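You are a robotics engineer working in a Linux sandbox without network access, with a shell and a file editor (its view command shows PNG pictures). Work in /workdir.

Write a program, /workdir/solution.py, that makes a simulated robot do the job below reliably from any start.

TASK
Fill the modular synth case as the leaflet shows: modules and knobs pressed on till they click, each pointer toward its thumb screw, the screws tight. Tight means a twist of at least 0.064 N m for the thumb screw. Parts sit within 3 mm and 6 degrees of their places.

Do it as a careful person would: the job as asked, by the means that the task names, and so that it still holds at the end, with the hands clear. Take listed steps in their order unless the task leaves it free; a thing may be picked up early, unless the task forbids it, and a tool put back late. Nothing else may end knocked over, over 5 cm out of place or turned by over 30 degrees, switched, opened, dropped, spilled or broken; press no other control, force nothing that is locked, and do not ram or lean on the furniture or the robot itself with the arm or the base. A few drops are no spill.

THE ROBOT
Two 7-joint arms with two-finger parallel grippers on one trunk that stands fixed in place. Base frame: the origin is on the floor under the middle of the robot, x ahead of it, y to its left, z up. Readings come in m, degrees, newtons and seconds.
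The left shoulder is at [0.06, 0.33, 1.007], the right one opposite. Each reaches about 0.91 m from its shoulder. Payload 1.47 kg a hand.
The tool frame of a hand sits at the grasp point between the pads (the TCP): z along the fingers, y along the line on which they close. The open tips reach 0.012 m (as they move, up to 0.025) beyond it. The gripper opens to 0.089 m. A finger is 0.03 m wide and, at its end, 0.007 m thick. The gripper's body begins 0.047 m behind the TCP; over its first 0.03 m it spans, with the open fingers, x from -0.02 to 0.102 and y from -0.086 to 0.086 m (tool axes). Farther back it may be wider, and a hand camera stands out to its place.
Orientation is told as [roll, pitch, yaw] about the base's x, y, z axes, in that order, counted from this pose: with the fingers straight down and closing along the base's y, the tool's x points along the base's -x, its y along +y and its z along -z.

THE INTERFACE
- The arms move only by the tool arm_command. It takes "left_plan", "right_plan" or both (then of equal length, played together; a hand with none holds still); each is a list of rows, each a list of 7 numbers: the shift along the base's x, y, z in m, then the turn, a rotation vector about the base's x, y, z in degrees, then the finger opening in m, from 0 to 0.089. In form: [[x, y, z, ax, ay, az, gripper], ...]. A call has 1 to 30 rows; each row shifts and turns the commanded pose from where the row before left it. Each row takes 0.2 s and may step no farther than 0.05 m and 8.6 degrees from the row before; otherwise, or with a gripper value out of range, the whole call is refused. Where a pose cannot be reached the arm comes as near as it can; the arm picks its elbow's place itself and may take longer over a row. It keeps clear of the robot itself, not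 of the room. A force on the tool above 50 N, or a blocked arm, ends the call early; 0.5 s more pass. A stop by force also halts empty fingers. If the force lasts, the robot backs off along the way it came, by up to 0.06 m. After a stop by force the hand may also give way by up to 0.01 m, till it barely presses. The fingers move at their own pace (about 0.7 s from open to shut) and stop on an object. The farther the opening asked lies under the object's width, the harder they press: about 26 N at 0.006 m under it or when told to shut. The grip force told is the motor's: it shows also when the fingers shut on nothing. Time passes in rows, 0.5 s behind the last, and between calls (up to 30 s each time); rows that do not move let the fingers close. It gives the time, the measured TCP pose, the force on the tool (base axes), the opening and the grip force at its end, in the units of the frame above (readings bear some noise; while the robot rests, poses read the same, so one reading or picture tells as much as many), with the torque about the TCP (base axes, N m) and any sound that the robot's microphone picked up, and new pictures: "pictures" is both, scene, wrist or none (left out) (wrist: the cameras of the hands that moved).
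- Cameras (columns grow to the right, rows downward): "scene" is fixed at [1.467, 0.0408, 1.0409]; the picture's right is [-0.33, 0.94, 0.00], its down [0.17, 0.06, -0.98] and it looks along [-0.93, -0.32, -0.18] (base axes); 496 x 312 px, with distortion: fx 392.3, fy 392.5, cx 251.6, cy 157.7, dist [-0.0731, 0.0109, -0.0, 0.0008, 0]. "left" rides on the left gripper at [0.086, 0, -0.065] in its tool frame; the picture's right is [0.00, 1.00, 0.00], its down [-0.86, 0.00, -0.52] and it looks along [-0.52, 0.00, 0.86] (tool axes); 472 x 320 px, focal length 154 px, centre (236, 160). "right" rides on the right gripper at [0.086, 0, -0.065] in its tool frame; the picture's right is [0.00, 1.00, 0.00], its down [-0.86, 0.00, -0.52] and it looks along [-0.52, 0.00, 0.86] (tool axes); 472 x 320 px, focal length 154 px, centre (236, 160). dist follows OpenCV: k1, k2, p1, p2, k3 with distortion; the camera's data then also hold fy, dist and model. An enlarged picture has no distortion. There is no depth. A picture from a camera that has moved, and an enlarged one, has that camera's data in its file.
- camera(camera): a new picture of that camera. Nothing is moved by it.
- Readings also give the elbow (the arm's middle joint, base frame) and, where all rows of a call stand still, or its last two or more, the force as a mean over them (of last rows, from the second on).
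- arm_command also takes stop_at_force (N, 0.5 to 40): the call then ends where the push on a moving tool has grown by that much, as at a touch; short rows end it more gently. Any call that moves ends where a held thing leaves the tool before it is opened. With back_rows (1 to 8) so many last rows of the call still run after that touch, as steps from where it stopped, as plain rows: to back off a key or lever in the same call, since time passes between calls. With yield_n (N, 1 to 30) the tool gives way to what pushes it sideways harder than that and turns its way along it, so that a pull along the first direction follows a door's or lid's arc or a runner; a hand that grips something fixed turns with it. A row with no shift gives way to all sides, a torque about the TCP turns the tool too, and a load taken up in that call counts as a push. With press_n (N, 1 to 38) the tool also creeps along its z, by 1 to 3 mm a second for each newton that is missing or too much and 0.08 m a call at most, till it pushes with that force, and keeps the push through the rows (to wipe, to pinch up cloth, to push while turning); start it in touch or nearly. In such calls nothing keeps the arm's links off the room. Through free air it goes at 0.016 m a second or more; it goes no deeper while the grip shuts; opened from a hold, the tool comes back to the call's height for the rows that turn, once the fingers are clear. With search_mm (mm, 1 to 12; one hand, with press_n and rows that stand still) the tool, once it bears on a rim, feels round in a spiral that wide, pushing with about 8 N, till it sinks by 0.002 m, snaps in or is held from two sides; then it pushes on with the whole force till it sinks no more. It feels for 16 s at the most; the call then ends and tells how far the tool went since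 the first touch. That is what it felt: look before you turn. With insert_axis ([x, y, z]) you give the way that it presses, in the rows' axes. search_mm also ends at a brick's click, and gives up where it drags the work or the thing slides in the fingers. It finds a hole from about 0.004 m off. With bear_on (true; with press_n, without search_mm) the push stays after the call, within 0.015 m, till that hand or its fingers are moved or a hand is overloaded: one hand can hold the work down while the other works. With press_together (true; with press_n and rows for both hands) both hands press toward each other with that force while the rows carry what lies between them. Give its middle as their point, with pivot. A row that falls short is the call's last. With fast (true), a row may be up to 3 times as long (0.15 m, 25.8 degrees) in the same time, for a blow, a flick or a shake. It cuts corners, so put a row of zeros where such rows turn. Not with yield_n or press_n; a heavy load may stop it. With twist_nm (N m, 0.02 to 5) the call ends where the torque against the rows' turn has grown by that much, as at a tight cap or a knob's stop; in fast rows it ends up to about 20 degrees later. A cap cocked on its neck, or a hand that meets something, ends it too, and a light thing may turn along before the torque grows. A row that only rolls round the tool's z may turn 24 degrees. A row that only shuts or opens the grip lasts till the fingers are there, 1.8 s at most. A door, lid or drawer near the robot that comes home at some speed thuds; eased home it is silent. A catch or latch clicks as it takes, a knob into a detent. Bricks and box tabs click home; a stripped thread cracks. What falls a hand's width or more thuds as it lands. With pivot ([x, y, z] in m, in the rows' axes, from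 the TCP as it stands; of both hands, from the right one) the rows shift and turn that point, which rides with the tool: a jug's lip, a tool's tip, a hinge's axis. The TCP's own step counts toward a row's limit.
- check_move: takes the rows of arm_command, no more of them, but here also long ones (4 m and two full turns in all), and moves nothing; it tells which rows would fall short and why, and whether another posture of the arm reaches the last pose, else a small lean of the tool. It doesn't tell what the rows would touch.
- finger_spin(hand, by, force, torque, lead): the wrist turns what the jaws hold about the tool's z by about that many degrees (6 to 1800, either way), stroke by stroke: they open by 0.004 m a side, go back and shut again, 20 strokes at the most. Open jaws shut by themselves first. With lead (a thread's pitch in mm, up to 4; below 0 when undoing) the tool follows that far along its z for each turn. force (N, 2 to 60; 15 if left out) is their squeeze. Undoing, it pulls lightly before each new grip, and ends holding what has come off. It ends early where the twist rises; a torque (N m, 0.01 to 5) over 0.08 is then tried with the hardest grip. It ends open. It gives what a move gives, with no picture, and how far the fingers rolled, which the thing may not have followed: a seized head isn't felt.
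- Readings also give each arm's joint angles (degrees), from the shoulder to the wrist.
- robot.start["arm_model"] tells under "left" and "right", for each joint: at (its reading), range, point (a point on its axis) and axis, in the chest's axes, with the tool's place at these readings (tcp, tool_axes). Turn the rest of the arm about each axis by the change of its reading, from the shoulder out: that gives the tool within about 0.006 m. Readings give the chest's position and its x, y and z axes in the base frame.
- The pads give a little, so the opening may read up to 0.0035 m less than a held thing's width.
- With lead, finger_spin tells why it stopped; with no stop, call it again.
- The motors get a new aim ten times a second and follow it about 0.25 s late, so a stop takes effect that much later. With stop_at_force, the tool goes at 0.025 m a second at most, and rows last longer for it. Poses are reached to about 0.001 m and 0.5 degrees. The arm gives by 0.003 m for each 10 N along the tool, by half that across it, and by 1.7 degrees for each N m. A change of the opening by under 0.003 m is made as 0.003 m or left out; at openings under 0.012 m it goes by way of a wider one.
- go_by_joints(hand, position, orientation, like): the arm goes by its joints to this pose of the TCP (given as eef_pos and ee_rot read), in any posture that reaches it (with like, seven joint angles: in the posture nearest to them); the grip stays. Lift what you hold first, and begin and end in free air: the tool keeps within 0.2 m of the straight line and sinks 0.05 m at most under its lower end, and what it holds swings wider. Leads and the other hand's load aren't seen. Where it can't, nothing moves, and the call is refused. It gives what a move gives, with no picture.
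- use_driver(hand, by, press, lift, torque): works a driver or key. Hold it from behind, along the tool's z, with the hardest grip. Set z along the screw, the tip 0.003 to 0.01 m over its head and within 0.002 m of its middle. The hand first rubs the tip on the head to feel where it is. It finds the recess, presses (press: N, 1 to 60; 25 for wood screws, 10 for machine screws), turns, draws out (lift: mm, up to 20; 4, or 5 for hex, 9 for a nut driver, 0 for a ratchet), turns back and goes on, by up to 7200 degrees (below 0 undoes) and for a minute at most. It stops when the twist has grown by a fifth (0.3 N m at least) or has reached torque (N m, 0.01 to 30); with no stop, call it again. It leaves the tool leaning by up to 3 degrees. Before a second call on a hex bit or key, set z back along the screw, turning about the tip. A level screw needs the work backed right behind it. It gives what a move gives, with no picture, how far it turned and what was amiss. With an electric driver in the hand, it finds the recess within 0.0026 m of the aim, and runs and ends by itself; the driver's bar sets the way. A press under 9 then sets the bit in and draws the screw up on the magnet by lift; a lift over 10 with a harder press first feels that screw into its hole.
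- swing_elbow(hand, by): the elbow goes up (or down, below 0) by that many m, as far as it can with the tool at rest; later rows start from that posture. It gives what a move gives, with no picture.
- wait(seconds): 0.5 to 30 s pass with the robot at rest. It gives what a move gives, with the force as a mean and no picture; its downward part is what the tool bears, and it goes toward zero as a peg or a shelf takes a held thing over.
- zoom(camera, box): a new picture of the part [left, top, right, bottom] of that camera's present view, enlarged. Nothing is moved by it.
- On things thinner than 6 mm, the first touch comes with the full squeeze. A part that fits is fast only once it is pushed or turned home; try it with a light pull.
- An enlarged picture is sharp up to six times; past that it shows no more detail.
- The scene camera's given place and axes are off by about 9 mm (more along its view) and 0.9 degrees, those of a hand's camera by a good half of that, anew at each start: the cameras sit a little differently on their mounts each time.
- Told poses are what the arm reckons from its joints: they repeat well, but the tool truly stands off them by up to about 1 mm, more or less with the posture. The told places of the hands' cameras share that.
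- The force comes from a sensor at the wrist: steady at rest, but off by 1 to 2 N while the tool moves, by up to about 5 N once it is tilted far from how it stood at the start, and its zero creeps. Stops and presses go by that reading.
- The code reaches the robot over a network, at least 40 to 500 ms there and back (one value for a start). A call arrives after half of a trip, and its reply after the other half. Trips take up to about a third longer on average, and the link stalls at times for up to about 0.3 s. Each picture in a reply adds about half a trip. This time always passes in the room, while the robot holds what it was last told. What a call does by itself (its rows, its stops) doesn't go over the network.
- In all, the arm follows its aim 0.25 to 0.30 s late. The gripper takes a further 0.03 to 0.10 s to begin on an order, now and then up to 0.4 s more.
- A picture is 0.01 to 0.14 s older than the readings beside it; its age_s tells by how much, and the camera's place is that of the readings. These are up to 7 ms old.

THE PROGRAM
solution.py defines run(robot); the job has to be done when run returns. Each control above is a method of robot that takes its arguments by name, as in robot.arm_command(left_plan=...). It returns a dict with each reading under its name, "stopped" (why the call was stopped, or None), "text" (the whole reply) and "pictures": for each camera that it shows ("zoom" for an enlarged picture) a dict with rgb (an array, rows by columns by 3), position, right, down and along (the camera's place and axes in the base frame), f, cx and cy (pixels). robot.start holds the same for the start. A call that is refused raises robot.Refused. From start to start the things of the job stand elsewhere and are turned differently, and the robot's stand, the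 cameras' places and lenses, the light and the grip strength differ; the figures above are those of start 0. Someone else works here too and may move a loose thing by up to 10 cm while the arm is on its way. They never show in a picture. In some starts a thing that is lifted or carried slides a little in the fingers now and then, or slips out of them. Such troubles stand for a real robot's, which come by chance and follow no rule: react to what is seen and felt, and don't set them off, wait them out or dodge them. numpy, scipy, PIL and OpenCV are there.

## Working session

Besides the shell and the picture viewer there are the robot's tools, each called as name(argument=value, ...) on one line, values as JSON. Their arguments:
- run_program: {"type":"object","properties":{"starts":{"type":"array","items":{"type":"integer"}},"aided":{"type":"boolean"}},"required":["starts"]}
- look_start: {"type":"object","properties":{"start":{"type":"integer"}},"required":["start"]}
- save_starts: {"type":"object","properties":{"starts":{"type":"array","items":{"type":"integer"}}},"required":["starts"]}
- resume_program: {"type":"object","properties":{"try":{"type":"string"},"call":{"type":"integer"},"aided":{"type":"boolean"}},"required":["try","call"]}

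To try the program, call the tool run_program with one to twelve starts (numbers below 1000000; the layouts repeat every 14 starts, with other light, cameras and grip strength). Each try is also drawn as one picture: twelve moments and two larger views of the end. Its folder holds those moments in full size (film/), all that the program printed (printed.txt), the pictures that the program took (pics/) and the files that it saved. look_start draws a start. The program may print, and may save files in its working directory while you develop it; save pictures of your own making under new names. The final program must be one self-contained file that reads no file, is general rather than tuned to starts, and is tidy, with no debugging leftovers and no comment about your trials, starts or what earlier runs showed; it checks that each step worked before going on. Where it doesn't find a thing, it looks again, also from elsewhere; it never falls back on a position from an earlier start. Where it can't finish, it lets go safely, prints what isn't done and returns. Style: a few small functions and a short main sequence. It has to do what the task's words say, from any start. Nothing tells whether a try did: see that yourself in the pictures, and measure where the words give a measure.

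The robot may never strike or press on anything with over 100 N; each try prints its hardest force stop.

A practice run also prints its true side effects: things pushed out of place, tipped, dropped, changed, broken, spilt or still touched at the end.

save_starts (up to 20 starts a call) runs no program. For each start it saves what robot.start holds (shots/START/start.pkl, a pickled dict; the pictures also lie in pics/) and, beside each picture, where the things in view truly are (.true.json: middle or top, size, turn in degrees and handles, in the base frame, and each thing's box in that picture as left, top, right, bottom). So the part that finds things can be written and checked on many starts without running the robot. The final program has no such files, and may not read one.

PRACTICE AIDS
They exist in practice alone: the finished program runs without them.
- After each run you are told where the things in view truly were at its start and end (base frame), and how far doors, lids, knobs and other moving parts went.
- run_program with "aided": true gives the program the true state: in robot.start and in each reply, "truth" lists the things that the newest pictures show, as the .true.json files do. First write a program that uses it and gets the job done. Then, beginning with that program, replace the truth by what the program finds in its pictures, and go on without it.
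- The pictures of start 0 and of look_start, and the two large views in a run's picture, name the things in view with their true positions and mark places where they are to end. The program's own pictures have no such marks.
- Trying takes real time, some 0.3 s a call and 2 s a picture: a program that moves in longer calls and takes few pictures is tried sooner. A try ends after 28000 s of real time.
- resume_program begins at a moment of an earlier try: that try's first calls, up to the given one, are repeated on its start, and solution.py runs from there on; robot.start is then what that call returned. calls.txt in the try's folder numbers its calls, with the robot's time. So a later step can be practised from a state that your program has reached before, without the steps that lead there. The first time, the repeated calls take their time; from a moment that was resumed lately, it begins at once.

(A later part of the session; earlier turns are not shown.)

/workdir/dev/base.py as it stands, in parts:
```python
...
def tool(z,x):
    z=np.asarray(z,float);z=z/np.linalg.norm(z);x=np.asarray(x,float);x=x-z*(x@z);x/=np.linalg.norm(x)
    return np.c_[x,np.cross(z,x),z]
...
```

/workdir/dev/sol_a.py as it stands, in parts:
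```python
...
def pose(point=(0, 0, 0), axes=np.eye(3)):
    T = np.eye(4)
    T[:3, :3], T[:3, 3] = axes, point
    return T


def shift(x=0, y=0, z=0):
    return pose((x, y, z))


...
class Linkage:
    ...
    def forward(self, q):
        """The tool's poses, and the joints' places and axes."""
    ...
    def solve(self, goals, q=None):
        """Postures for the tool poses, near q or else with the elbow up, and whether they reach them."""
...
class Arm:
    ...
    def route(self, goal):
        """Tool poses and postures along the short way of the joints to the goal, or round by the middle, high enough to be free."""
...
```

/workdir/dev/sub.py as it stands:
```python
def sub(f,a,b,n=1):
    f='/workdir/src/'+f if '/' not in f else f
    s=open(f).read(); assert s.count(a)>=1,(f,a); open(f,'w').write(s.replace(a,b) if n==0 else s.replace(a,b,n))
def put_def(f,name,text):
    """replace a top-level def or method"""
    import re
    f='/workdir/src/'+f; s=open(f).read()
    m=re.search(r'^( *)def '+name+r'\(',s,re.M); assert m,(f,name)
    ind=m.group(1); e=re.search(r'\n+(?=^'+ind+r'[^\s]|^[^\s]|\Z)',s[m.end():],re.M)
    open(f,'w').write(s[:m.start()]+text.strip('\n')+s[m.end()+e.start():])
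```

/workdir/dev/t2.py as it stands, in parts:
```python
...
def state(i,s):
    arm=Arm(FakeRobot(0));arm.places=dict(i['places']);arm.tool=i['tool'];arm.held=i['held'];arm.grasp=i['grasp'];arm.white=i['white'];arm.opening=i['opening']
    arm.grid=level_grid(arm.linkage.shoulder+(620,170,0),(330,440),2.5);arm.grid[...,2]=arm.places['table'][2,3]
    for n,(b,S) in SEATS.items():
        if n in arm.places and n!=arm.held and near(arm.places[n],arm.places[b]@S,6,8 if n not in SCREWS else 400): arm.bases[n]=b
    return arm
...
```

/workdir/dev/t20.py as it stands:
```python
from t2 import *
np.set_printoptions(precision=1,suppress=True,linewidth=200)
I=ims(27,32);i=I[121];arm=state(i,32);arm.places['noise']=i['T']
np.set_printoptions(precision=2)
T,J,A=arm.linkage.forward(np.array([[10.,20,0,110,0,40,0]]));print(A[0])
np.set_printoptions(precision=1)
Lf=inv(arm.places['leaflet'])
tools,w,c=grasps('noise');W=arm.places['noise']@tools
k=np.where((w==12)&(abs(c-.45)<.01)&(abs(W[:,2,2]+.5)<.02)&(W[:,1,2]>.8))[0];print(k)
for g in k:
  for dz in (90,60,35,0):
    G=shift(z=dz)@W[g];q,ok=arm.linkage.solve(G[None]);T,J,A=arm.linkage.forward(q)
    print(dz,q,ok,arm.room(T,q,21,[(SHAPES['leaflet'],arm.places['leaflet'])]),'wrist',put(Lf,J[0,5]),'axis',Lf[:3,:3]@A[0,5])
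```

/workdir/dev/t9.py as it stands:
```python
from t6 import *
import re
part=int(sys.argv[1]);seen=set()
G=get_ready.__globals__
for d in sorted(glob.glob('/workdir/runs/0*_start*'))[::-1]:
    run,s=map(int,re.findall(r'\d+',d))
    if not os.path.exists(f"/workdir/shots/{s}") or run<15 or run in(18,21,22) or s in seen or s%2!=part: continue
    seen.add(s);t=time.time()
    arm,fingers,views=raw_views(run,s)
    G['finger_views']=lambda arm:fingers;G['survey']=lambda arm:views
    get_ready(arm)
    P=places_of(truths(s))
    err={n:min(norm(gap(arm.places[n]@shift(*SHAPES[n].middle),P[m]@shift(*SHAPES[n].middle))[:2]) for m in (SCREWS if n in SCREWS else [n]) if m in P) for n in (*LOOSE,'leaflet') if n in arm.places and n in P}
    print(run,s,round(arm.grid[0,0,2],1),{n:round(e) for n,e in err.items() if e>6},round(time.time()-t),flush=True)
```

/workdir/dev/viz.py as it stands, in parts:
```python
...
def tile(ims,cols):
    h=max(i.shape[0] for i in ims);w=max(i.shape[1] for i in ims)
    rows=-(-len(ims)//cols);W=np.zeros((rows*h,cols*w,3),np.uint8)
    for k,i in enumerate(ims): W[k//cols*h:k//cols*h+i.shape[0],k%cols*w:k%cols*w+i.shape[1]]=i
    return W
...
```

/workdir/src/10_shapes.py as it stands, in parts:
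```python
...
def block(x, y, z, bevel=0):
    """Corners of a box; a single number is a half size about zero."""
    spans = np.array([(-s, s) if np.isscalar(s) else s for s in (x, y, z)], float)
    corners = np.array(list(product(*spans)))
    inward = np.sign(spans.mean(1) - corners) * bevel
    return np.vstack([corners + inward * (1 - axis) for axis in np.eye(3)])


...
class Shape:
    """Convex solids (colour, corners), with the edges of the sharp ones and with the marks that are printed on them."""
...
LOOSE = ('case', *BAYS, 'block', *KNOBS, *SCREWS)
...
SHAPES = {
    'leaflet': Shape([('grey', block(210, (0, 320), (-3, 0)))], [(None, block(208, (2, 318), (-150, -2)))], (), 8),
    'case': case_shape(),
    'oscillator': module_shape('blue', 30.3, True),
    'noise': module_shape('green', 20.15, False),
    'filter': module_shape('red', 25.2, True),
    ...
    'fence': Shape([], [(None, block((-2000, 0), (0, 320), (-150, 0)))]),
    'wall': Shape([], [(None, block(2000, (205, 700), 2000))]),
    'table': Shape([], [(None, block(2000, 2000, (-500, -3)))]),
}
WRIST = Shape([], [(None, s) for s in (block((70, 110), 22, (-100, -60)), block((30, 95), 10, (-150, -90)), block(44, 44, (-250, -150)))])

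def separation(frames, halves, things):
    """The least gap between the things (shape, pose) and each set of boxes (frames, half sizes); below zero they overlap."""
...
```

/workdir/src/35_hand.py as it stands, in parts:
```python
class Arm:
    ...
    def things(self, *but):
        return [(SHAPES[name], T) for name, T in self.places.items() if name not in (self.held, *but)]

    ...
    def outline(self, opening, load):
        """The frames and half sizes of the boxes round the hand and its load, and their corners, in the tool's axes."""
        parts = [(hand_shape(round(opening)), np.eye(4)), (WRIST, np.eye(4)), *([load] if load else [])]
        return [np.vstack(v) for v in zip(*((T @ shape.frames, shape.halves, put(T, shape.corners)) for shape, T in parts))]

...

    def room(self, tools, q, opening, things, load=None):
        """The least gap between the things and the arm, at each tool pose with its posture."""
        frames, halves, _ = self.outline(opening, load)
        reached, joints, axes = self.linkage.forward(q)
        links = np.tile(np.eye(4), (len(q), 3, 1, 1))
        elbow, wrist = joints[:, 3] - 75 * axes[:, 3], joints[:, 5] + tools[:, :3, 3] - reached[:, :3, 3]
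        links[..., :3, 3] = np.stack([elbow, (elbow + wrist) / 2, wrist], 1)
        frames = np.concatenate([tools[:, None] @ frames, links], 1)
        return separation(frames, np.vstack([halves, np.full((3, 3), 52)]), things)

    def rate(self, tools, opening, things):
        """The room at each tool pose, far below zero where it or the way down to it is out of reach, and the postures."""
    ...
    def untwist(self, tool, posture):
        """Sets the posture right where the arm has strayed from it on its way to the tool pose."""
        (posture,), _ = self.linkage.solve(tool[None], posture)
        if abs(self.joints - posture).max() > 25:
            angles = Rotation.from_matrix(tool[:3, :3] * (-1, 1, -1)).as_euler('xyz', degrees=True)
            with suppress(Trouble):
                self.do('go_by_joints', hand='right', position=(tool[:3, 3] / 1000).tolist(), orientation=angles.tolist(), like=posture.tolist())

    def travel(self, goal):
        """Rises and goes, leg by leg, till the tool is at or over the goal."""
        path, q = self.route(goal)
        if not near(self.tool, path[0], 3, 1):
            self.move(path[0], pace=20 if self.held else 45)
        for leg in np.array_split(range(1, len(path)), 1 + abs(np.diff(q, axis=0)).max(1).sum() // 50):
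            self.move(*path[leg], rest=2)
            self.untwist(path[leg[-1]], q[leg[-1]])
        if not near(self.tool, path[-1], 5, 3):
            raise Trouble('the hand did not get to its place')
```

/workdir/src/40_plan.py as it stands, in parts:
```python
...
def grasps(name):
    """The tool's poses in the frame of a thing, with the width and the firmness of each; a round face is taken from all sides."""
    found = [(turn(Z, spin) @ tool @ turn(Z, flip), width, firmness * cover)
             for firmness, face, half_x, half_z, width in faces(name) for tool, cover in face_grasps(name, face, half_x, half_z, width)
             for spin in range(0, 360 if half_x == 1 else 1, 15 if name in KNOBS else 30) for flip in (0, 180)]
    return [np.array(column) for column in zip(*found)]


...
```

View /workdir/pics/a.png

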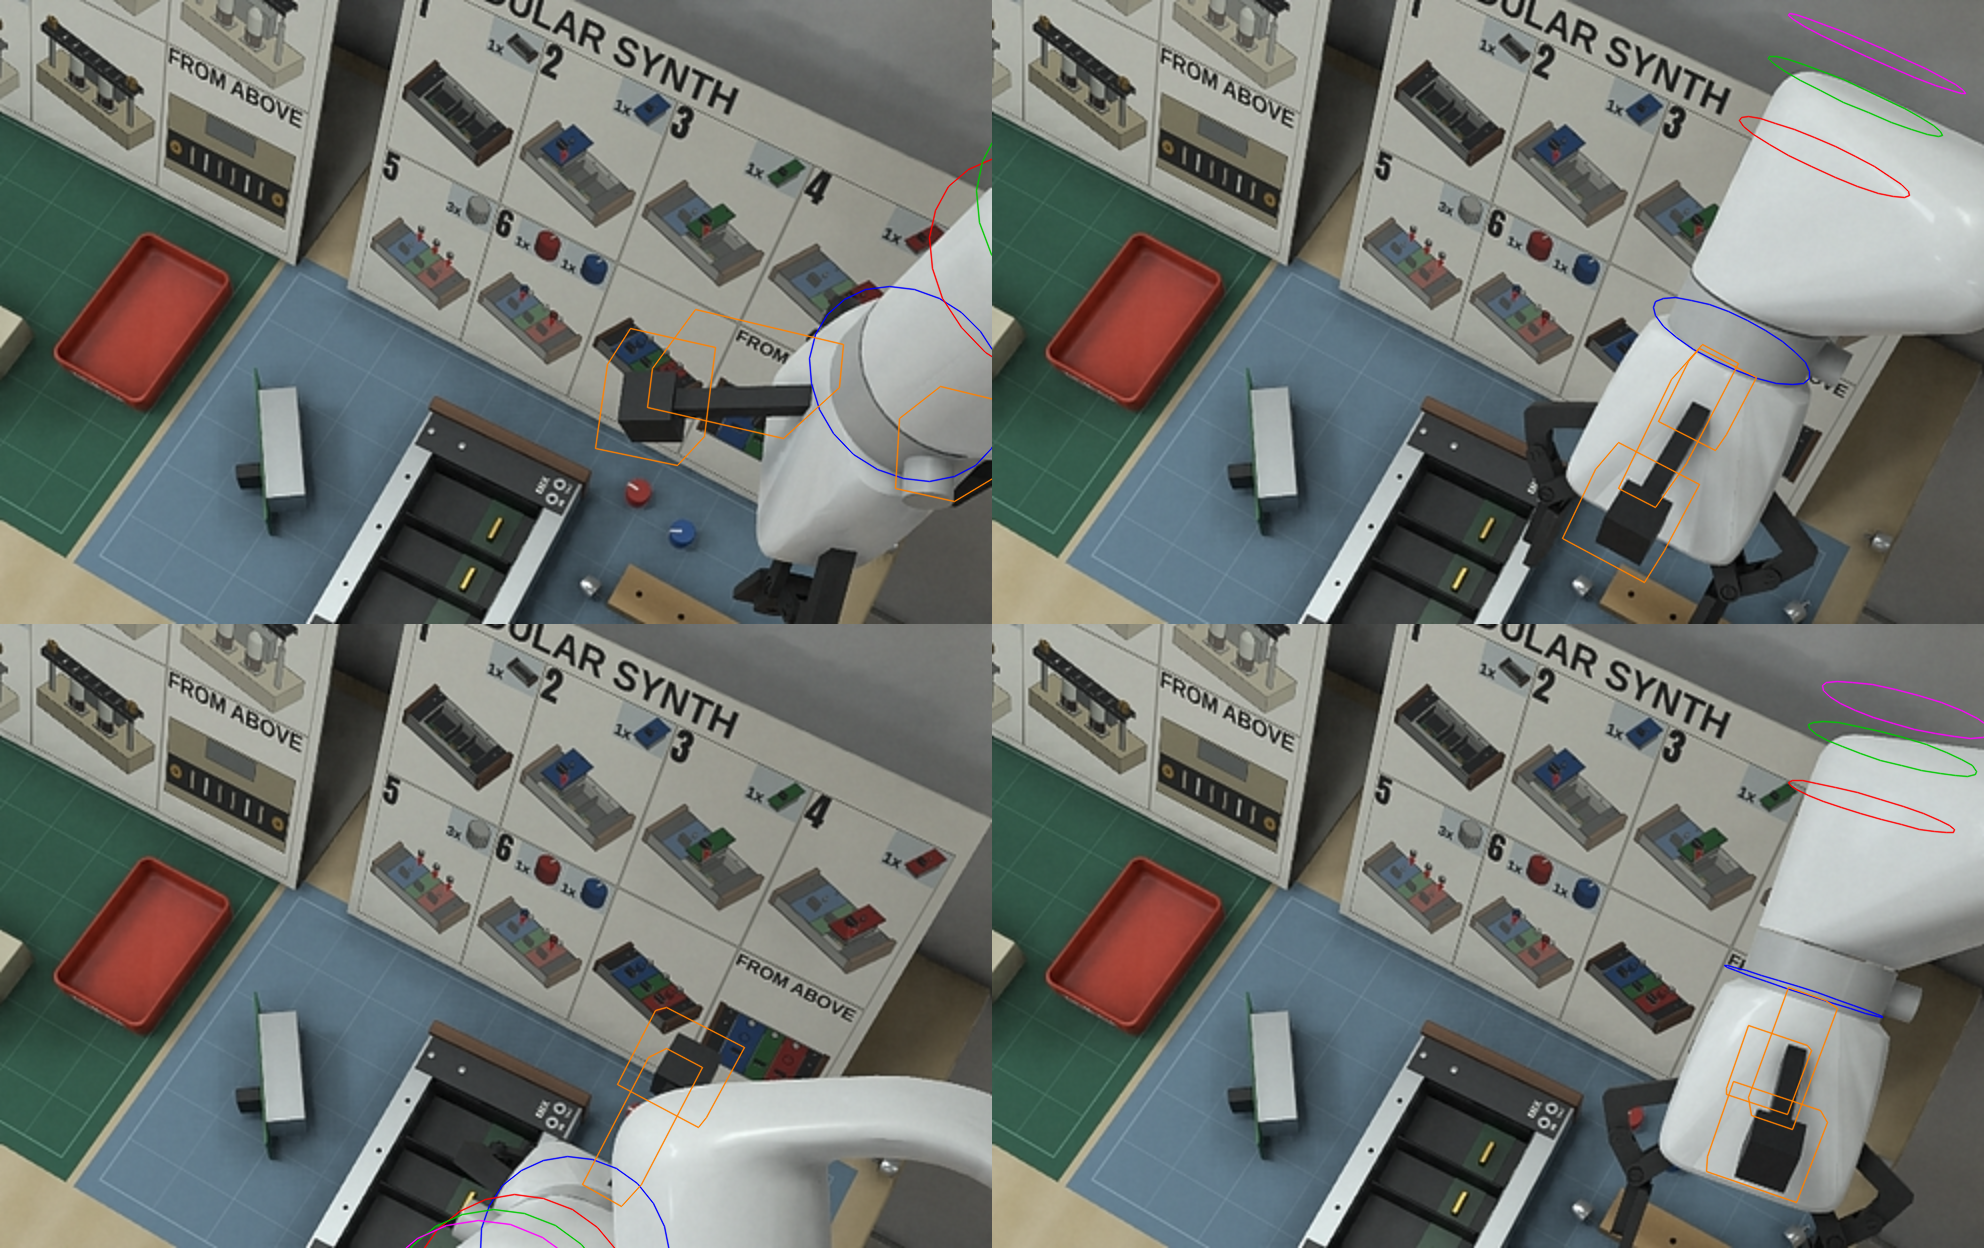

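```bash
cd /workdir && python - <<'E'
import sys;sys.path.insert(0,'dev')
from sub import *
sub('10_shapes.py',"""WRIST = Shape([], [(None, s) for s in (block((70, 110), 22, (-100, -60)), block((30, 95), 10, (-150, -90)), block(44, 44, (-250, -150)))])""",
"""WRIST = Shape([], [(None, block(*spans)) for spans in (((70, 110), 22, (-100, -60)), ((30, 95), 10, (-150, -90)),
                                                       (44, 44, (-230, -150)), (50, 50, (-295, -230)))])""")
put_def('35_hand.py','room','''
    def room(self, tools, q, opening, things, load=None):
        """The least gap between the things and the arm, at each tool pose with its posture."""
        frames, halves, _ = self.outline(opening, load)
        reached, joints, axes = self.linkage.forward(q)
        links = np.tile(np.eye(4), (len(q), 4, 1, 1))
        elbow, wrist = joints[:, 3] - 75 * axes[:, 3], joints[:, 5] + tools[:, :3, 3] - reached[:, :3, 3]
        links[..., :3, 3] = np.stack([elbow, (elbow + wrist) / 2, wrist, wrist - 50 * axes[:, 5] - 20 * axes[:, 4]], 1)
        frames = np.concatenate([tools[:, None] @ frames, links], 1)
        return separation(frames, np.vstack([halves, np.full((4, 3), 52)]), things)
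''')
E
./build.sh; cd dev; python t20.py | tail -8; cat /tmp/t9_0.txt /tmp/t9_1.txt; ps aux | grep t9.py | head
```

```text
90 [[  -0.6   29.6    4.9  111.2   70.6   63.3 -135.2]] [ True] [36.1] wrist [166.9 248.1 150.7] axis [-0.7  0.3  0.6]
60 [[  -1.    33.5    5.4  110.4   71.7   61.8 -138.3]] [ True] [19.4] wrist [164.  224.5 136.4] axis [-0.7  0.3  0.6]
35 [[  -1.3   36.9    6.   109.5   72.4   60.7 -140.7]] [ True] [5.4] wrist [161.5 204.7 124.3] axis [-0.8  0.3  0.6]
0 [[  -1.7   41.9    6.7  107.6   73.3   59.2 -143.9]] [ True] [-14.2] wrist [158.2 176.8 107.1] axis [-0.8  0.3  0.5]
90 [[ -0.6  29.6   4.9 111.2  70.6  63.3  44.8]] [ True] [36.1] wrist [166.8 248.2 150.8] axis [-0.7  0.3  0.6]
60 [[ -0.9  33.5   5.4 110.4  71.7  61.9  41.8]] [ True] [19.4] wrist [163.9 224.5 136.5] axis [-0.7  0.3  0.6]
35 [[ -1.2  36.9   5.9 109.4  72.4  60.7  39.3]] [ True] [5.4] wrist [161.4 204.7 124.4] axis [-0.8  0.3  0.6]
0 [[ -1.7  41.9   6.7 107.6  73.3  59.2  36.1]] [ True] [-14.2] wrist [158.1 176.8 107.2] axis [-0.8  0.3  0.5]
23 5 743 731 730.8 {'screw 1': 8, 'screw 2': 6, 'screw 3': 7, 'leaflet': 7} 142
agent     8656  0.0  0.0   4320  2636 ?        S    04:50   0:00 grep t9.py
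```

```bash
cd /workdir && kill 8459; grep -h SWING runs/02[5-7]*/trace.txt | awk '{print}' | cut -c1-190 | head -40; grep -c SWING runs/027*/trace.txt | tr '\n' ' '; sed -n 148,156p runs/027_start32/trace.txt | cut -c1-150
```

```text
[152 t350]   SWING [ 38.  -9. -32. 112.  -6.  66.   4.] [  3.  -8.  -0. 113.   0.  65.  -0.] dev 3.0 room 171.0 leaf 171.0
[264 t618]   SWING [ 14.  76. -22.  37.  16.  30.  10.] [  7.  74.  -3.  38. -11.  30.  20.] dev 5.0 room 28.0 leaf 199.0
[273 t631]   SWING [-3. 53. 17. 74. -5. 16. -3.] [ 11.  52.  -2.  72.  29.  19. -24.] dev 8.0 room 19.0 leaf 201.0
[275 t636]   SWING [-12.  31.  31. 112.  41.  -1. -53.] [ 13.  28.   4. 107.  75.  10. -77.] dev 14.0 room 8.0 leaf 188.0
[443 t964]   SWING [ 46.  45. -31.  98. -20.  70.  44.] [ 23.  41.  -2.  96. -38.  78.  56.] dev 12.0 room 20.0 leaf 164.0
[497 t1081]   SWING [ 56.  43. -40. 104.  -8.  71.  55.] [ 30.  35.  -9. 103. -27.  75.  68.] dev 13.0 room 20.0 leaf 180.0
[500 t1087]   SWING [ 50.  46. -29. 110. -47.  74. 145.] [ 28.  42.  -4. 108. -60.  87. 152.] dev 9.0 room 17.0 leaf 111.0
[114 t219]   SWING [ 14.  15.  27. 120. -11.  32. -56.] [ 40.  14.   0. 120.   2.  31. -65.] dev 5.0 room 80.0 leaf 115.0
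[159 t326]   SWING [ 55.  61. -33.  62. -15.  50.  32.] [ 41.  57.  -7.  60. -41.  56.  42.] dev 12.0 room 16.0 leaf 235.0
[176 t349]   SWING [  3.  39.  26.  82. -20.  48. -52.] [ 22.  36.   0.  82.   1.  47. -64.] dev 9.0 room 50.0 leaf 87.0
[201 t396]   SWING [ 51.  68. -32.  45. -11.  64.  30.] [ 41.  65.  -6.  44. -36.  68.  38.] dev 9.0 room 20.0 leaf 245.0
[256 t554]   SWING [ 16.  13.  26. 101. -10.  32.   7.] [ 39.  12.   0. 101.   0.  32.  -0.] dev 4.0 room 168.0 leaf 168.0
[344 t760]   SWING [ -6.  57.  11.  73. -22.   6. -48.] [  2.  56.   2.  74.   5.   6. -68.] dev 1.0 room 70.0 leaf 81.0
[107 t215]   SWING [-10.  72.  24.  50.   4.  13. -35.] [ -2.  71.   9.  48.  32.  16. -50.] dev 4.0 room 30.0 leaf 62.0
[117 t231]   SWING [  3.  35.  18. 112.  35. -20. -37.] [ 14.  34.  -1. 115.   2. -19.  -1.] dev 5.0 room 17.0 leaf 133.0
[237 t464]   SWING [ 56.  -3. -39. 143. -26.  34.  77.] [ 18.  -3.  -0. 144. -23.  33.  75.] dev 1.0 room 77.0 leaf 105.0
[279 t562]   SWING [ 59.  59. -35.  89. -32.  84. 134.] [ 36.  52.  -4.  87. -53.  97. 145.] dev 14.0 room 16.0 leaf 117.0
[319 t633]   SWING [ 56.  -4. -38. 144. -28.  34.  78.] [ 18.  -3.  -0. 144. -23.  33.  75.] dev 2.0 room 77.0 leaf 103.0
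[407 t808]   SWING [ 59.  46. -31.  96. -12.  79.  58.] [ 36.  41.  -2.  95. -30.  85.  70.] dev 11.0 room 21.0 leaf 176.0
[461 t925]   SWING [ 53.  53. -32.  84. -15.  85. 104.] [ 34.  48.  -4.  83. -33.  91. 115.] dev 11.0 room 21.0 leaf 152.0
[559 t1206]   SWING [ -9.  -4.  27. 144. -20.  32.  72.] [ 18.  -3.  -0. 144. -23.  33.  75.] dev 1.0 room 75.0 leaf 115.0
[259 t554]   SWING [  -7.   23.   32.  114.  -19.   40. -108.] [  19.   19.    4.  115.   -3.   39. -119.] dev 7.0 room 46.0 leaf 114.0
[271 t578]   SWING [ 60.  31. -25. 113. -37.  50.  -8.] [ 35.  29.   3. 111. -51.  58.   1.] dev 8.0 room 13.0 leaf 224.0
[376 t770]   SWING [ 52.  -4. -34. 144. -26.  34.  76.] [ 18.  -3.  -0. 144. -23.  33.  75.] dev 1.0 room 77.0 leaf 102.0
[419 t877]   SWING [ 80.  55. -36.  93. -32.  70. 130.] [ 56.  49.  -5.  91. -54.  82. 142.] dev 16.0 room 21.0 leaf 294.0
[496 t1046]   SWING [ 63.  57. -37.  96. -30.  82. 137.] [ 37.  50.  -4.  94. -50.  96. 149.] dev 17.0 room 12.0 leaf 106.0
[541 t1124]   SWING [ 36.  -7. -34. 152.  -6.  19. -61.] [  4.  -6.  -0. 152.   4.  19. -68.] dev 2.0 room 65.0 leaf 79.0
[119 t226]   SWING [-23.  73.  43.  56.  26.  32. -89.] [  -9.   67.   11.   53.   64.   43. -101.] dev 21.0 room 27.0 leaf 90.0
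[137 t253]   SWING [ 41.  14. -41. 122.  16.  33. -12.] [  1.  11.  -0. 122.  -0.  32.  -0.] dev 9.0 room 84.0 leaf 177.0
[301 t556]   SWING [ 58.  35. -37. 115. -25.  57.  62.] [ 30.  30.  -6. 113. -42.  65.  73.] dev 12.0 room 12.0 leaf 169.0
[322 t585]   SWING [ 27. -19. -41. 153. -18.  43.  14.] [-13. -14.  -0. 154.  -0.  41.  -0.] dev 7.0 room 82.0 leaf 100.0
[347 t623]   SWING [ 17. -14. -34. 151. -12.  42. -56.] [-17. -12.  -0. 151.  -0.  41. -66.] dev 5.0 room 77.0 leaf 94.0
[361 t640]   SWING [ 11.  13.  31. 101. -13.  32.   9.] [ 39.  12.  -0. 101.  -0.  32.  -0.] dev 6.0 room 251.0 leaf 251.0
[375 t671]   SWING [-29.  -7. -19. 160. -68.  -6.  54.] [-33. -10.  -0. 167.   0.  -7.  -0.] dev 16.0 room 36.0 leaf 36.0
[378 t676]   SWING [-51.  -6.  28. 150. -54.  27.  43.] [-22.  -5.  -0. 150. -57.  29.  45.] dev 1.0 room 41.0 leaf 41.0
[385 t688]   SWING [-31.  28.  25. 101. -17.  39. -53.] [ -9.  26.   0. 102.   1.  38. -64.] dev 8.0 room 71.0 leaf 93.0
[393 t703]   SWING [  6.  -9. -30. 146.  -7.  42. -11.] [-24.  -8.  -0. 146.  -0.  42. -17.] dev 2.0 room 59.0 leaf 59.0
[442 t800]   SWING [-32.  29.  26. 100. -18.  40. -52.] [ -9.  26.   0. 101.   1.  38. -64.] dev 8.0 room 68.0 leaf 91.0
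[466 t837]   SWING [-30.  -4.  36. 144. -20.  32.  72.] [  6.  -3.  -0. 144. -23.  33.  75.] dev 1.0 room 78.0 leaf 156.0
[506 t923]   SWING [-68.  -9.  45. 151. -49.  25.  39.] [-22.  -6.  -0. 150. -56.  30.  44.] dev 5.0 room 39.0 leaf 39.0
runs/027_start14/trace.txt:0 runs/027_start16/trace.txt:8 runs/027_start17/trace.txt:10 runs/027_start20/trace.txt:4 runs/027_start22/trace.txt:7 runs/027_start25/trace.txt:25 runs/027_start32/trace.txt:35 runs/027_start37/trace.txt:0 [121 t221]   fit 117 noise  0.38 [689.7 -27.4 788.7] d [130.6  49.3  40.1  -4.  178.8 -15.7]
[124 t244]   fit 118 noise  0.64 [558.8 -77.6 748.7] d [-1.2 -0.2 -0.3 -0.  -0.   2. ]
[127 t250]   fit 119 noise  0.51 [559.3 -77.7 748.8] d [-0.7 -0.3 -0.2 -0.   0.   2.1]
[127 t250]   fit 120 noise  0.56 [559.  -77.2 747.4] d [-0.9  0.2 -1.6  2.8  0.3  2. ]
[129 t258]   fit 121 noise  0.84 [559.4 -77.4 748.7] d [-28.    2.5  -0.3   3.5 179.1 -15.7]
[129 t258] plan noise w12 c0.45 t60@90 > t25@92 case [ 681.4 -124.9  800.5] True 0.6s
[132 t266]   * arm_command {} | stop: stopped in row 6 : the arm was blocked (forearm on something outside) | heard: None F [1.5, -0.5, 1.2] T [-0.09,
[132 t266] !! TROUBLE a move was stopped in row 6 (right hand): the arm was blocked (forearm on something outside); the commanded pose is now the meas
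[132 t266] recover q [ -19.   28.   29.  115.   50.   52. -110.]
```

```bash
cd /workdir/dev && cat > t22.py <<'E'
from t2 import *
np.set_printoptions(precision=1,suppress=True,linewidth=200)
I=ims(27,32);i=I[121];arm=state(i,32)
def parts(q):
    q=np.array([q],float);T,J,A=arm.linkage.forward(q)
    print(q[0],{n:arm.room(T,q,21,[(SHAPES[n],arm.places[n])]).round()[0] for n in ('wall','leaflet','fence')},(J[0,3]-75*A[0,3]))
parts([-19.1, 27.9, 29.4, 114.6, 49.6, 51.7, -110.0])
for q in ([-68,-9,45,151,-49,25,39],[-51,-6,28,150,-54,27,43],[-32,29,26,100,-18,40,-52],[-31,28,25,101,-17,39,-53],[-9,26,0,101,1,38,-64]): parts(q)
# min-norm prediction of the travel
arm.places['noise']=i['T'];arm.asked=arm.opening=21
line=[l for l in open('/workdir/runs/027_start32/trace.txt') if l.startswith('[129')];print(line)
arm.tool=i['tool'];arm.joints=arm.linkage.solve(arm.tool[None])[0][0];print(arm.joints)
for g in (72,73):
  G=shift(z=35)@i['T']@grasps('noise')[0][g]
  try: path,q=arm.route(G)
  except Trouble as e: print(e);continue
  qq=arm.joints
  for P,qp in zip(path,q):
    (qq,),_=arm.linkage.solve(P[None],qq);print(P[:3,3],qp.round(),qq.round(),[arm.room(P[None],qq[None],21,[(SHAPES[n],arm.places[n])]).round()[0] for n in ('wall','leaflet')])
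E
python t22.py;cat /tmp/t9_0.txt /tmp/t9_1.txt
```

```text
[ -19.1   27.9   29.4  114.6   49.6   51.7 -110. ] {'wall': np.float64(4.0), 'leaflet': np.float64(52.0), 'fence': np.float64(104.0)} [ 245.2 -436.  1227.3]
[-68.  -9.  45. 151. -49.  25.  39.] {'wall': np.float64(-77.0), 'leaflet': np.float64(-38.0), 'fence': np.float64(162.0)} [  61.1 -375.9 1310.5]
[-51.  -6.  28. 150. -54.  27.  43.] {'wall': np.float64(-76.0), 'leaflet': np.float64(-40.0), 'fence': np.float64(160.0)} [  59.1 -395.3 1306.9]
[-32.  29.  26. 100. -18.  40. -52.] {'wall': np.float64(-39.0), 'leaflet': np.float64(-66.0), 'fence': np.float64(-34.0)} [ 215.9 -479.9 1224.4]
[-31.  28.  25. 101. -17.  39. -53.] {'wall': np.float64(-36.0), 'leaflet': np.float64(-61.0), 'fence': np.float64(-33.0)} [ 213.9 -476.  1228.5]
[ -9.  26.   0. 101.   1.  38. -64.] {'wall': np.float64(-14.0), 'leaflet': np.float64(-60.0), 'fence': np.float64(-34.0)} [ 221.4 -431.4 1247.3]
['[129 t258]   fit 121 noise  0.84 [559.4 -77.4 748.7] d [-28.    2.5  -0.3   3.5 179.1 -15.7]\n', '[129 t258] plan noise w12 c0.45 t60@90 > t25@92 case [ 681.4 -124.9  800.5] True 0.6s\n', '[1290 t2498]   fit 408 screw 3  0.45 [688.1  -6.4 776.8] d [ -1.9  11.   -2.6  22.3 104.4 -95.5]\n', '[1290 t2498] !! TROUBLE the screw 3 was not found\n', '[1290 t2498] recover q [ 22.  30.   1.  94.   1.  41. -64.]\n', '[1291 t2500] let_go q [ 22.  30.   1.  94.   1.  41. -64.]\n', "[1292 t2501]   * arm_command {'yield_n': 2} | stop:  | heard: None F [1.0, 0.8, 1.2] T [-0.1, 0.18, 0.04] p [0.6618, -0.0702, 0.8846] w 0.0697 q [22.2, 30.1, 1.1, 94.4, 1.0, 40.6, -63.7] {'hardest press of base, trunk or arm so far': '55 N', 'stops so far': 1}\n", '[1294 t2503] fasten screw 3 q [ 22.  28.   1.  93.   1.  44. -64.]\n', '[1294 t2503] stand screw 3 q [ 22.  28.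   1.  93.   1.  44. -64.]\n', '[1294 t2503] locate block q [ 22.  28.   1.  93.   1.  44. -64.]\n', '[1297 t2507]   fit 409 block  1.00 [ 524.6 -172.4  736.7] d [-0.3  0.4 -0.1 -0.   0.   0. ]\n', '[1297 t2507] locate screw 3 q [ 25.  -6.  -6. 151.  -2.  20.   1.]\n']
[ 25.4   7.3   0.  131.4   0.   26.4  -0.1]
[ 521.5 -111.1  866.4] [ 25.   7.   0. 131.   0.  26.  -0.] [ 25.   7.   0. 131.   0.  26.  -0.] [np.float64(43.0), np.float64(183.0)]
[ 522.  -117.4  859.5] [ 24.   8.   0. 130.   3.  28.  -7.] [ 24.   8.   1. 130.   3.  28.  -6.] [np.float64(43.0), np.float64(175.0)]
[ 522.1 -122.8  852.8] [ 23.  10.   0. 129.   7.  30. -13.] [ 22.  10.   1. 129.   7.  30. -13.] [np.float64(42.0), np.float64(167.0)]
[ 521.8 -127.4  846.5] [ 22.  11.   1. 128.  10.  32. -20.] [ 20.  11.   2. 128.  10.  32. -19.] [np.float64(42.0), np.float64(160.0)]
[ 521.3 -131.   842.7] [ 20.  12.   1. 127.  14.  33. -26.] [ 19.  12.   3. 127.  13.  34. -25.] [np.float64(40.0), np.float64(153.0)]
[ 520.7 -133.7  843.1] [ 19.  13.   1. 127.  17.  35. -33.] [ 17.  12.   4. 126.  16.  36. -31.] [np.float64(37.0), np.float64(148.0)]
[ 520.2 -135.6  843.6] [ 18.  14.   1. 126.  20.  37. -39.] [ 15.  13.   4. 125.  19.  38. -37.] [np.float64(35.0), np.float64(143.0)]
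[ 519.8 -136.6  844.2] [ 17.  15.   2. 125.  24.  38. -45.] [ 13.  13.   5. 124.  21.  41. -43.] [np.float64(32.0), np.float64(137.0)]
[ 519.7 -136.9  844.8] [ 15.  16.   2. 124.  27.  40. -52.] [ 11.  14.   6. 123.  24.  43. -49.] [np.float64(30.0), np.float64(131.0)]
[ 519.9 -136.4  845.3] [ 14.  17.   2. 123.  30.  42. -58.] [ 10.  14.   7. 122.  27.  45. -55.] [np.float64(27.0), np.float64(125.0)]
[ 520.7 -135.3  845.9] [ 13.  19.   2. 122.  34.  44. -65.] [  8.  15.   7. 121.  30.  47. -61.] [np.float64(24.0), np.float64(118.0)]
[ 522.  -133.6  846.3] [ 12.  20.   3. 121.  37.  45. -71.] [  6.  16.   8. 120.  33.  48. -67.] [np.float64(21.0), np.float64(112.0)]
[ 523.9 -131.6  846.6] [ 10.  21.   3. 120.  41.  47. -78.] [  4.  17.   9. 119.  36.  50. -73.] [np.float64(56.0), np.float64(104.0)]
[ 526.6 -129.2  846.8] [  9.  22.   3. 119.  44.  49. -84.] [  2.  18.  10. 119.  39.  51. -80.] [np.float64(52.0), np.float64(97.0)]
[ 530.1 -126.6  846.8] [  8.  23.   3. 118.  47.  51. -91.] [  1.  19.  11. 118.  43.  52. -86.] [np.float64(48.0), np.float64(89.0)]
[ 534.4 -123.9  846.5] [  7.  24.   4. 117.  51.  52. -97.] [ -1.  21.  12. 117.  46.  53. -92.] [np.float64(44.0), np.float64(82.0)]
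[ 539.7 -121.3  846.1] [   5.   25.    4.  116.   54.   54. -104.] [ -3.  22.  13. 116.  49.  54. -99.] [np.float64(40.0), np.float64(73.0)]
[ 545.8 -118.9  845.3] [   4.   26.    4.  115.   57.   56. -110.] [  -5.   24.   14.  115.   52.   55. -106.] [np.float64(35.0), np.float64(65.0)]
[ 552.9 -116.9  844.3] [   3.   28.    4.  114.   61.   58. -117.] [  -7.   26.   15.  115.   56.   56. -113.] [np.float64(30.0), np.float64(56.0)]
[ 560.8 -115.4  842.9] [   2.   29.    5.  113.   64.   59. -123.] [  -9.   28.   16.  114.   59.   56. -120.] [np.float64(24.0), np.float64(43.0)]
[ 569.7 -114.5  841.2] [   0.   30.    5.  112.   68.   61. -130.] [ -11.   30.   17.  113.   62.   57. -127.] [np.float64(18.0), np.float64(27.0)]
[ 579.4 -114.5  839.2] [  -1.   31.    5.  111.   71.   63. -136.] [ -12.   32.   19.  111.   66.   57. -134.] [np.float64(11.0), np.float64(28.0)]
[ 521.5 -111.1  866.4] [ 25.   7.   0. 131.   0.  26.  -0.] [ 25.   7.   0. 131.   0.  26.  -0.] [np.float64(43.0), np.float64(183.0)]
[ 522.3 -122.7  856.6] [ 23.   9.   0. 130.   6.  30.   4.] [ 24.   9.  -0. 130.   7.  30.   4.] [np.float64(43.0), np.float64(166.0)]
[ 521.8 -131.   848. ] [ 21.  11.   1. 128.  13.  33.   9.] [ 22.  11.  -1. 128.  13.  33.   8.] [np.float64(42.0), np.float64(150.0)]
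[ 521.  -135.8  842.8] [ 18.  12.   1. 126.  19.  37.  13.] [ 21.  12.  -1. 126.  20.  37.  13.] [np.float64(41.0), np.float64(141.0)]
[ 520.6 -137.6  844.4] [ 16.  14.   2. 124.  25.  40.  17.] [ 19.  13.  -2. 124.  26.  42.  17.] [np.float64(38.0), np.float64(136.0)]
[ 521.5 -136.6  845.6] [ 14.  16.   2. 122.  32.  44.  22.] [ 17.  15.  -2. 122.  32.  46.  22.] [np.float64(35.0), np.float64(125.0)]
[ 524.2 -133.5  846.3] [ 11.  18.   2. 121.  38.  47.  26.] [ 15.  16.  -2. 120.  38.  49.  26.] [np.float64(33.0), np.float64(107.0)]
[ 529.3 -128.9  846.3] [  9.  19.   3. 119.  44.  51.  31.] [ 13.  18.  -2. 118.  45.  53.  30.] [np.float64(30.0), np.float64(91.0)]
[ 537.3 -123.8  845.6] [  7.  21.   3. 117.  51.  54.  35.] [ 11.  21.  -2. 117.  52.  56.  34.] [np.float64(27.0), np.float64(78.0)]
[ 548.3 -119.   854.2] [  4.  23.   4. 115.  57.  58.  39.] [  9.  22.  -2. 115.  58.  59.  39.] [np.float64(22.0), np.float64(73.0)]
[ 562.4 -115.6  867.7] [  2.  24.   4. 113.  63.  61.  44.] [  7.  24.  -2. 113.  65.  63.  43.] [np.float64(54.0), np.float64(56.0)]
[ 579.4 -114.5  879.5] [ -0.  26.   4. 112.  70.  65.  48.] [  4.  26.  -1. 111.  71.  67.  47.] [np.float64(48.0), np.float64(34.0)]
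23 0 728.7 {} 235
23 5 731.0 {'screw 2': 8, 'leaflet': 7} 232
 6, 'screw 3': 7, 'leaflet': 7} 142
```

```bash
cd /workdir && python - <<'E'
import sys;sys.path.insert(0,'dev')
from sub import *
sub('35_hand.py','''        """Sets the posture right where the arm has strayed from it on its way to the tool pose."""
        (posture,), _ = self.linkage.solve(tool[None], posture)
        if abs(self.joints - posture).max() > 25:
''','''        """Sets the posture right where the arm has strayed from it far, or toward the wall, on its way to the tool pose."""
        (posture,), _ = self.linkage.solve(tool[None], posture)
        room, planned = self.room(np.array([tool, tool]), np.array([self.joints, posture]), self.opening, self.things(*LOOSE))
        if abs(self.joints - posture).max() > 25 or room < min(planned - 6, 30):
''')
sub('35_hand.py',".max(1).sum() // 50)",".max(1).sum() // 40)")
sub('10_shapes.py',"block(2000, (205, 700), 2000)","block(2000, (193, 700), 2000)")
E
grep -n "things(\*LOOSE" src/*.py; cat /tmp/t9_0.txt /tmp/t9_1.txt
```

```text
src/35_hand.py:150:        room, planned = self.room(np.array([tool, tool]), np.array([self.joints, posture]), self.opening, self.things(*LOOSE))
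src/45_look.py:133:        roomy = arm.room(tools, q, arm.opening, arm.things(*LOOSE, 'table')) > 40
23 0 728.7 {} 235
23 5 731.0 {'screw 2': 8, 'leaflet': 7} 232
 6, 'screw 3': 7, 'leaflet': 7} 142
```

```bash
cd /workdir && sed -i 's/room < min(planned - 6, 30)/room < min(planned - 6, 20)/' src/35_hand.py && ./build.sh; pkill -f t9.py; cd dev; export OMP_NUM_THREADS=1 OPENBLAS_NUM_THREADS=1; (python t9.py 0 > /tmp/t9_0.txt 2>&1; python t9.py 1 > /tmp/t9_1.txt 2>&1 ) & 
cd /workdir; grep "fit .* block\|DROP\|TROUBLE" runs/027_start25/trace.txt | grep -v "^\[30 " | cut -c1-130 | head -50
```

```text
[44 t100] DROP oscillator 0 19 [ 680.9 -101.1  855.5]
[44 t100] !! TROUBLE dropped
[152 t274]   fit 116 block  1.00 [ 524.5 -372.6  736.9] d [-0.4 -0.1 -0.2  0.   0.  -0.1]
[190 t365] !! TROUBLE a move was stopped in row 6 (right hand): the held thing left the tool; the commanded pose is now the measur
[199 t376]   fit 122 block  1.00 [ 524.5 -372.6  736.8] d [ 0.   0.  -0.1 -0.   0.   0.1]
[265 t516]   fit 131 block  0.93 [ 525.1 -373.3  736.8] d [ 0.6 -0.7  0.  -0.   0.  -0.2]
[276 t530]   fit 133 block  1.00 [ 524.7 -372.7  736.9] d [-0.4  0.6  0.1  0.  -0.   0.2]
[290 t555] DROP screw 2 13 24 [ 439.7 -398.4  784.8]
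[290 t555] !! TROUBLE dropped
[298 t564]   fit 136 block  1.00 [ 524.6 -372.6  736.9] d [-0.1  0.   0.1  0.   0.  -0.1]
[351 t655] !! TROUBLE the screw 2 was not found
[359 t667]   fit 149 block  1.00 [ 524.8 -372.8  737. ] d [ 0.3 -0.1  0.1 -0.  -0.   0. ]
[410 t754] !! TROUBLE the screw 2 was not found
[418 t766]   fit 162 block  1.00 [ 524.7 -372.7  736.9] d [-0.2  0.1 -0.2  0.   0.   0.1]
[471 t853] !! TROUBLE the screw 2 was not found
[479 t866]   fit 175 block  1.00 [ 524.8 -372.5  736.9] d [ 0.2  0.2  0.   0.  -0.   0. ]
[532 t952] !! TROUBLE the screw 2 was not found
[540 t964]   fit 188 block  1.00 [ 524.7 -372.7  736.9] d [-0.2 -0.3 -0.  -0.   0.  -0. ]
[593 t1050] !! TROUBLE the screw 2 was not found
[601 t1063]   fit 201 block  1.00 [ 524.7 -372.5  737. ] d [ 0.1  0.2  0.1 -0.  -0.  -0. ]
[652 t1145] !! TROUBLE the screw 2 was not found
[660 t1158]   fit 214 block  1.00 [ 524.6 -372.7  736.7] d [-0.1 -0.1 -0.3  0.   0.  -0. ]
[674 t1182] DROP screw 3 10 23 [ 476.3 -349.9  793.6]
[674 t1182] !! TROUBLE dropped
[682 t1192]   fit 217 block  1.00 [ 526.1 -375.5  736.9] d [ 1.5 -2.8  0.2  0.   0.   3.3]
[758 t1336]   fit 227 block  1.00 [ 526.6 -376.2  737. ] d [ 0.5 -0.7  0.  -0.  -0.  -0.1]
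[785 t1374] DROP screw 1 2 6 [ 618.  -363.4  821.4]
[785 t1374] !! TROUBLE dropped
[792 t1384]   fit 233 block  0.95 [ 526.3 -375.6  737.1] d [-0.3  0.7  0.1  0.  -0.   0. ]
[948 t1795] !! TROUBLE the hand did not get to its place
[956 t1805]   fit 255 block  0.62 [ 539.1 -350.1  737.1] d [12.8 25.5  0.  -0.   0.  -0.2]
[961 t1815]   fit 256 block  0.49 [ 525.6 -350.1  737.2] d [-0.7 25.5  0.1 -0.   0.  -0.2]
[977 t1832]   fit 257 block  0.86 [ 562.4 -348.9  736.7] d [36.1 26.7 -0.4  0.   0.  -0.2]
[979 t1838]   fit 258 block  0.93 [ 561.4 -348.8  736.9] d [-1.  -1.3 -0.7  0.   0.  -2. ]
[1017 t1930] !! TROUBLE a move was stopped in row 9 (right hand): the held thing left the tool; the commanded pose is now the meas
[1025 t1939]   fit 263 block  1.00 [ 561.1 -348.7  736.9] d [-0.3  0.  -0.  -0.   0.  -0.1]
[1044 t1969]   fit 267 block  1.00 [ 561.1 -349.9  736.9] d [-0.  -1.1  0.   0.  -0.  -0.1]
[1127 t2361]   fit 285 block  1.00 [ 561.5 -349.2  736.9] d [ 0.4  0.7  0.  -0.   0.   0.1]
[1177 t2445] !! TROUBLE the screw 2 was not found
[1184 t2454]   fit 298 block  1.00 [ 561.2 -348.9  736.8] d [-0.2  0.3 -0.1  0.   0.   0. ]
[1234 t2538] !! TROUBLE the screw 2 was not found
[1241 t2548]   fit 311 block  0.99 [ 561.2 -348.9  737.1] d [-0.   0.   0.2  0.  -0.  -0. ]
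[1291 t2631] !! TROUBLE the screw 2 was not found
[1298 t2641]   fit 324 block  1.00 [ 561.  -348.9  736.8] d [-0.2 -0.1 -0.2 -0.   0.   0. ]
[1348 t2724] !! TROUBLE the screw 2 was not found
[1355 t2734]   fit 337 block  1.00 [ 561.2 -349.   736.9] d [ 0.3 -0.   0.1  0.  -0.   0.1]
[1407 t2824] !! TROUBLE the screw 2 was not found
[1414 t2833]   fit 350 block  1.00 [ 561.2 -348.8  737. ] d [-0.   0.1  0.1 -0.  -0.   0. ]
[1466 t2922] !! TROUBLE the screw 2 was not found
[1473 t2931]   fit 363 block  1.00 [ 561.1 -349.2  736.7] d [-0.1 -0.3 -0.3  0.   0.  -0.1]
```

```bash
cd /workdir && cat dev/tr.sh; dev/tr.sh 27 25 880 958 260 | grep -v "fit .*screw" | head -60
```

```text
#!/bin/bash
# tr.sh run start from to [width]
grep -v "^ " runs/$(printf %03d $1)_start$2/trace.txt | awk -v a=$3 -v b=$4 '{n=substr($1,2)+0; if (n>=a && n<=b) print}' | sed 's/  */ /g; s/| heard: None //; s/| stop: |//; s/ {}$//; s/arm_command//' | cut -c1-${5:-230}
[880 t1583] *  {'stop_at_force': 3} | stop: stopped in row 5 : touch F [0.1, -0.6, 1.2] T [0.09, 0.07, 0.01] p [0.545, -0.3597, 0.7832] w 0.0 q [11.5, 20.5, -15.0, 124.9, 9.0, 35.5, 38.9]
[881 t1585] *  {'stop_at_force': 20} | stop: F [-4.8, -0.5, 8.3] T [0.1, 0.2, 0.02] p [0.5695, -0.3599, 0.7831] w 0.0 q [10.7, 24.3, -14.5, 118.8, 9.7, 38.1, 38.7]
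[881 t1585] let_go q [ 11. 24. -14. 119. 10. 38. 39.]
[882 t1586] *  {'yield_n': 2} | stop: F [0.8, 0.5, 3.5] T [0.09, 0.04, 0.0] p [0.5692, -0.36, 0.7832] w 0.0 q [10.7, 24.0, -14.5, 119.3, 9.7, 37.5, 38.6]
[884 t1589] locate screw 1 q [ 11. 21. -15. 119. 8. 41. 40.]
[887 t1592] plan screw 1 none
[887 t1592] tow screw 1 q [ 9. -4. -13. 148. -3. 22. 2.]
[891 t1626] *  {'stop_at_force': 3} | stop: stopped in row 5 : touch F [0.0, 0.0, 1.3] T [0.03, 0.04, 0.01] p [0.5602, -0.3636, 0.7833] w 0.0 q [6.6, 22.6, -10.6, 121.0, 6.8, 37.2, -4.6]
[892 t1628] *  {'stop_at_force': 20} | stop: F [-0.4, -0.6, 7.4] T [-0.01, 0.15, 0.03] p [0.5851, -0.3638, 0.7832] w 0.0 q [6.1, 26.4, -10.2, 114.9, 7.1, 39.5, -4.5]
[892 t1628] let_go q [ 6. 26. -10. 115. 7. 40. -4.]
[893 t1630] *  {'yield_n': 2} | stop: F [0.1, 0.1, 1.9] T [-0.02, 0.09, 0.01] p [0.584, -0.3636, 0.7831] w 0.0 q [6.1, 26.2, -10.2, 115.2, 7.1, 39.4, -4.5]
[895 t1632] locate screw 1 q [ 6. 23. -11. 115. 6. 43. -4.]
[898 t1635] plan screw 1 none
[898 t1635] tow screw 1 q [ 8. -2. -12. 145. -1. 22. 1.]
[902 t1669] *  {'stop_at_force': 3} | stop: stopped in row 5 : touch F [-0.3, -0.4, 1.4] T [0.05, 0.01, 0.01] p [0.5636, -0.3593, 0.7831] w 0.0 q [5.7, 22.9, -9.3, 120.4, 6.1, 37.1, -4.4]
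[903 t1672] *  {'stop_at_force': 20} | stop: F [-1.6, -0.5, 6.8] T [0.01, 0.12, 0.02] p [0.5898, -0.3602, 0.7828] w 0.0 q [5.2, 26.9, -8.9, 114.1, 6.4, 39.6, -4.3]
[903 t1672] let_go q [ 5. 27. -9. 114. 6. 40. -4.]
[904 t1673] *  {'yield_n': 2} | stop: F [0.0, -0.4, 2.3] T [0.02, 0.03, 0.01] p [0.5883, -0.3601, 0.783] w 0.0 q [5.2, 26.6, -8.9, 114.4, 6.3, 39.5, -4.4]
[906 t1675] locate screw 1 q [ 6. 24. -9. 114. 6. 43. -4.]
[909 t1678] plan screw 1 none
[909 t1678] tow screw 1 q [ 7. -2. -10. 144. -1. 22. 1.]
[915 t1716] *  {'stop_at_force': 3} | stop: stopped in row 4 : touch F [-0.3, 0.0, 1.7] T [0.03, 0.0, 0.01] p [0.5631, -0.3557, 0.7831] w 0.0 q [5.3, 22.6, -8.4, 120.9, 5.3, 36.7, -3.6]
[916 t1718] *  {'stop_at_force': 20} | stop: F [-1.2, -0.6, 7.1] T [-0.01, 0.15, 0.01] p [0.5885, -0.3557, 0.783] w 0.0 q [5.0, 26.5, -8.1, 114.7, 5.6, 39.0, -3.5]
[916 t1718] let_go q [ 5. 26. -8. 115. 6. 39. -4.]
[917 t1719] *  {'yield_n': 2} | stop: F [0.1, -0.4, 2.2] T [0.02, 0.05, 0.01] p [0.5872, -0.3554, 0.7833] w 0.0 q [5.0, 26.2, -8.1, 115.0, 5.6, 38.9, -3.6]
[919 t1721] locate screw 1 q [ 5. 24. -8. 114. 5. 42. -3.]
[925 t1729] survey q [ 4. 1. -11. 140. 4. 23. -68.]
[943 t1760] plan screw 1 none
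[943 t1760] tow screw 1 q [ 5. 4. -6. 141. 2. 20. -2.]
[946 t1793] *  {'stop_at_force': 10} | stop: F [-2.2, 0.1, 6.9] T [-0.01, 0.1, -0.01] p [0.5956, -0.3361, 0.7858] w 0.0 q [6.1, 27.3, -7.2, 112.6, 5.0, 40.6, -3.3]
[947 t1794] *  {'stop_at_force': 10} | stop: F [-5.4, 0.8, 13.6] T [-0.01, 0.15, -0.04] p [0.5955, -0.3362, 0.7857] w 0.0 q [5.9, 27.0, -7.0, 113.2, 5.4, 39.7, -3.7]
[948 t1795] *  {'stop_at_force': 10} | stop: F [-8.2, 1.1, 20.4] T [-0.03, 0.24, -0.06] p [0.5961, -0.3359, 0.7856] w 0.0 q [6.3, 27.4, -7.3, 112.6, 4.9, 40.3, -3.0]
[948 t1795] !! TROUBLE the hand did not get to its place
[948 t1795] recover q [ 6. 27. -7. 113. 5. 40. -3.]
[949 t1796] *  {} | stop: F [-7.5, 1.7, 20.3] T [-0.04, 0.21, -0.08] p [0.5961, -0.3359, 0.7856] w 0.0 q [6.2, 27.3, -7.3, 112.7, 4.9, 40.2, -3.1]
[949 t1796] let_go q [ 6. 27. -7. 113. 5. 40. -3.]
[950 t1797] *  {'yield_n': 2} | stop: F [0.9, -0.1, 3.6] T [0.01, 0.01, 0.0] p [0.5936, -0.3366, 0.7859] w 0.0 q [6.3, 26.8, -7.3, 113.5, 4.8, 39.9, -3.1]
[952 t1800] fasten screw 1 q [ 7. 24. -8. 113. 4. 43. -2.]
[952 t1800] stand screw 1 q [ 7. 24. -8. 113. 4. 43. -2.]
[952 t1800] locate block q [ 7. 24. -8. 113. 4. 43. -2.]
[956 t1805] fit 255 block 0.62 [ 539.1 -350.1 737.1] d [12.8 25.5 0. -0. 0. -0.2]
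```

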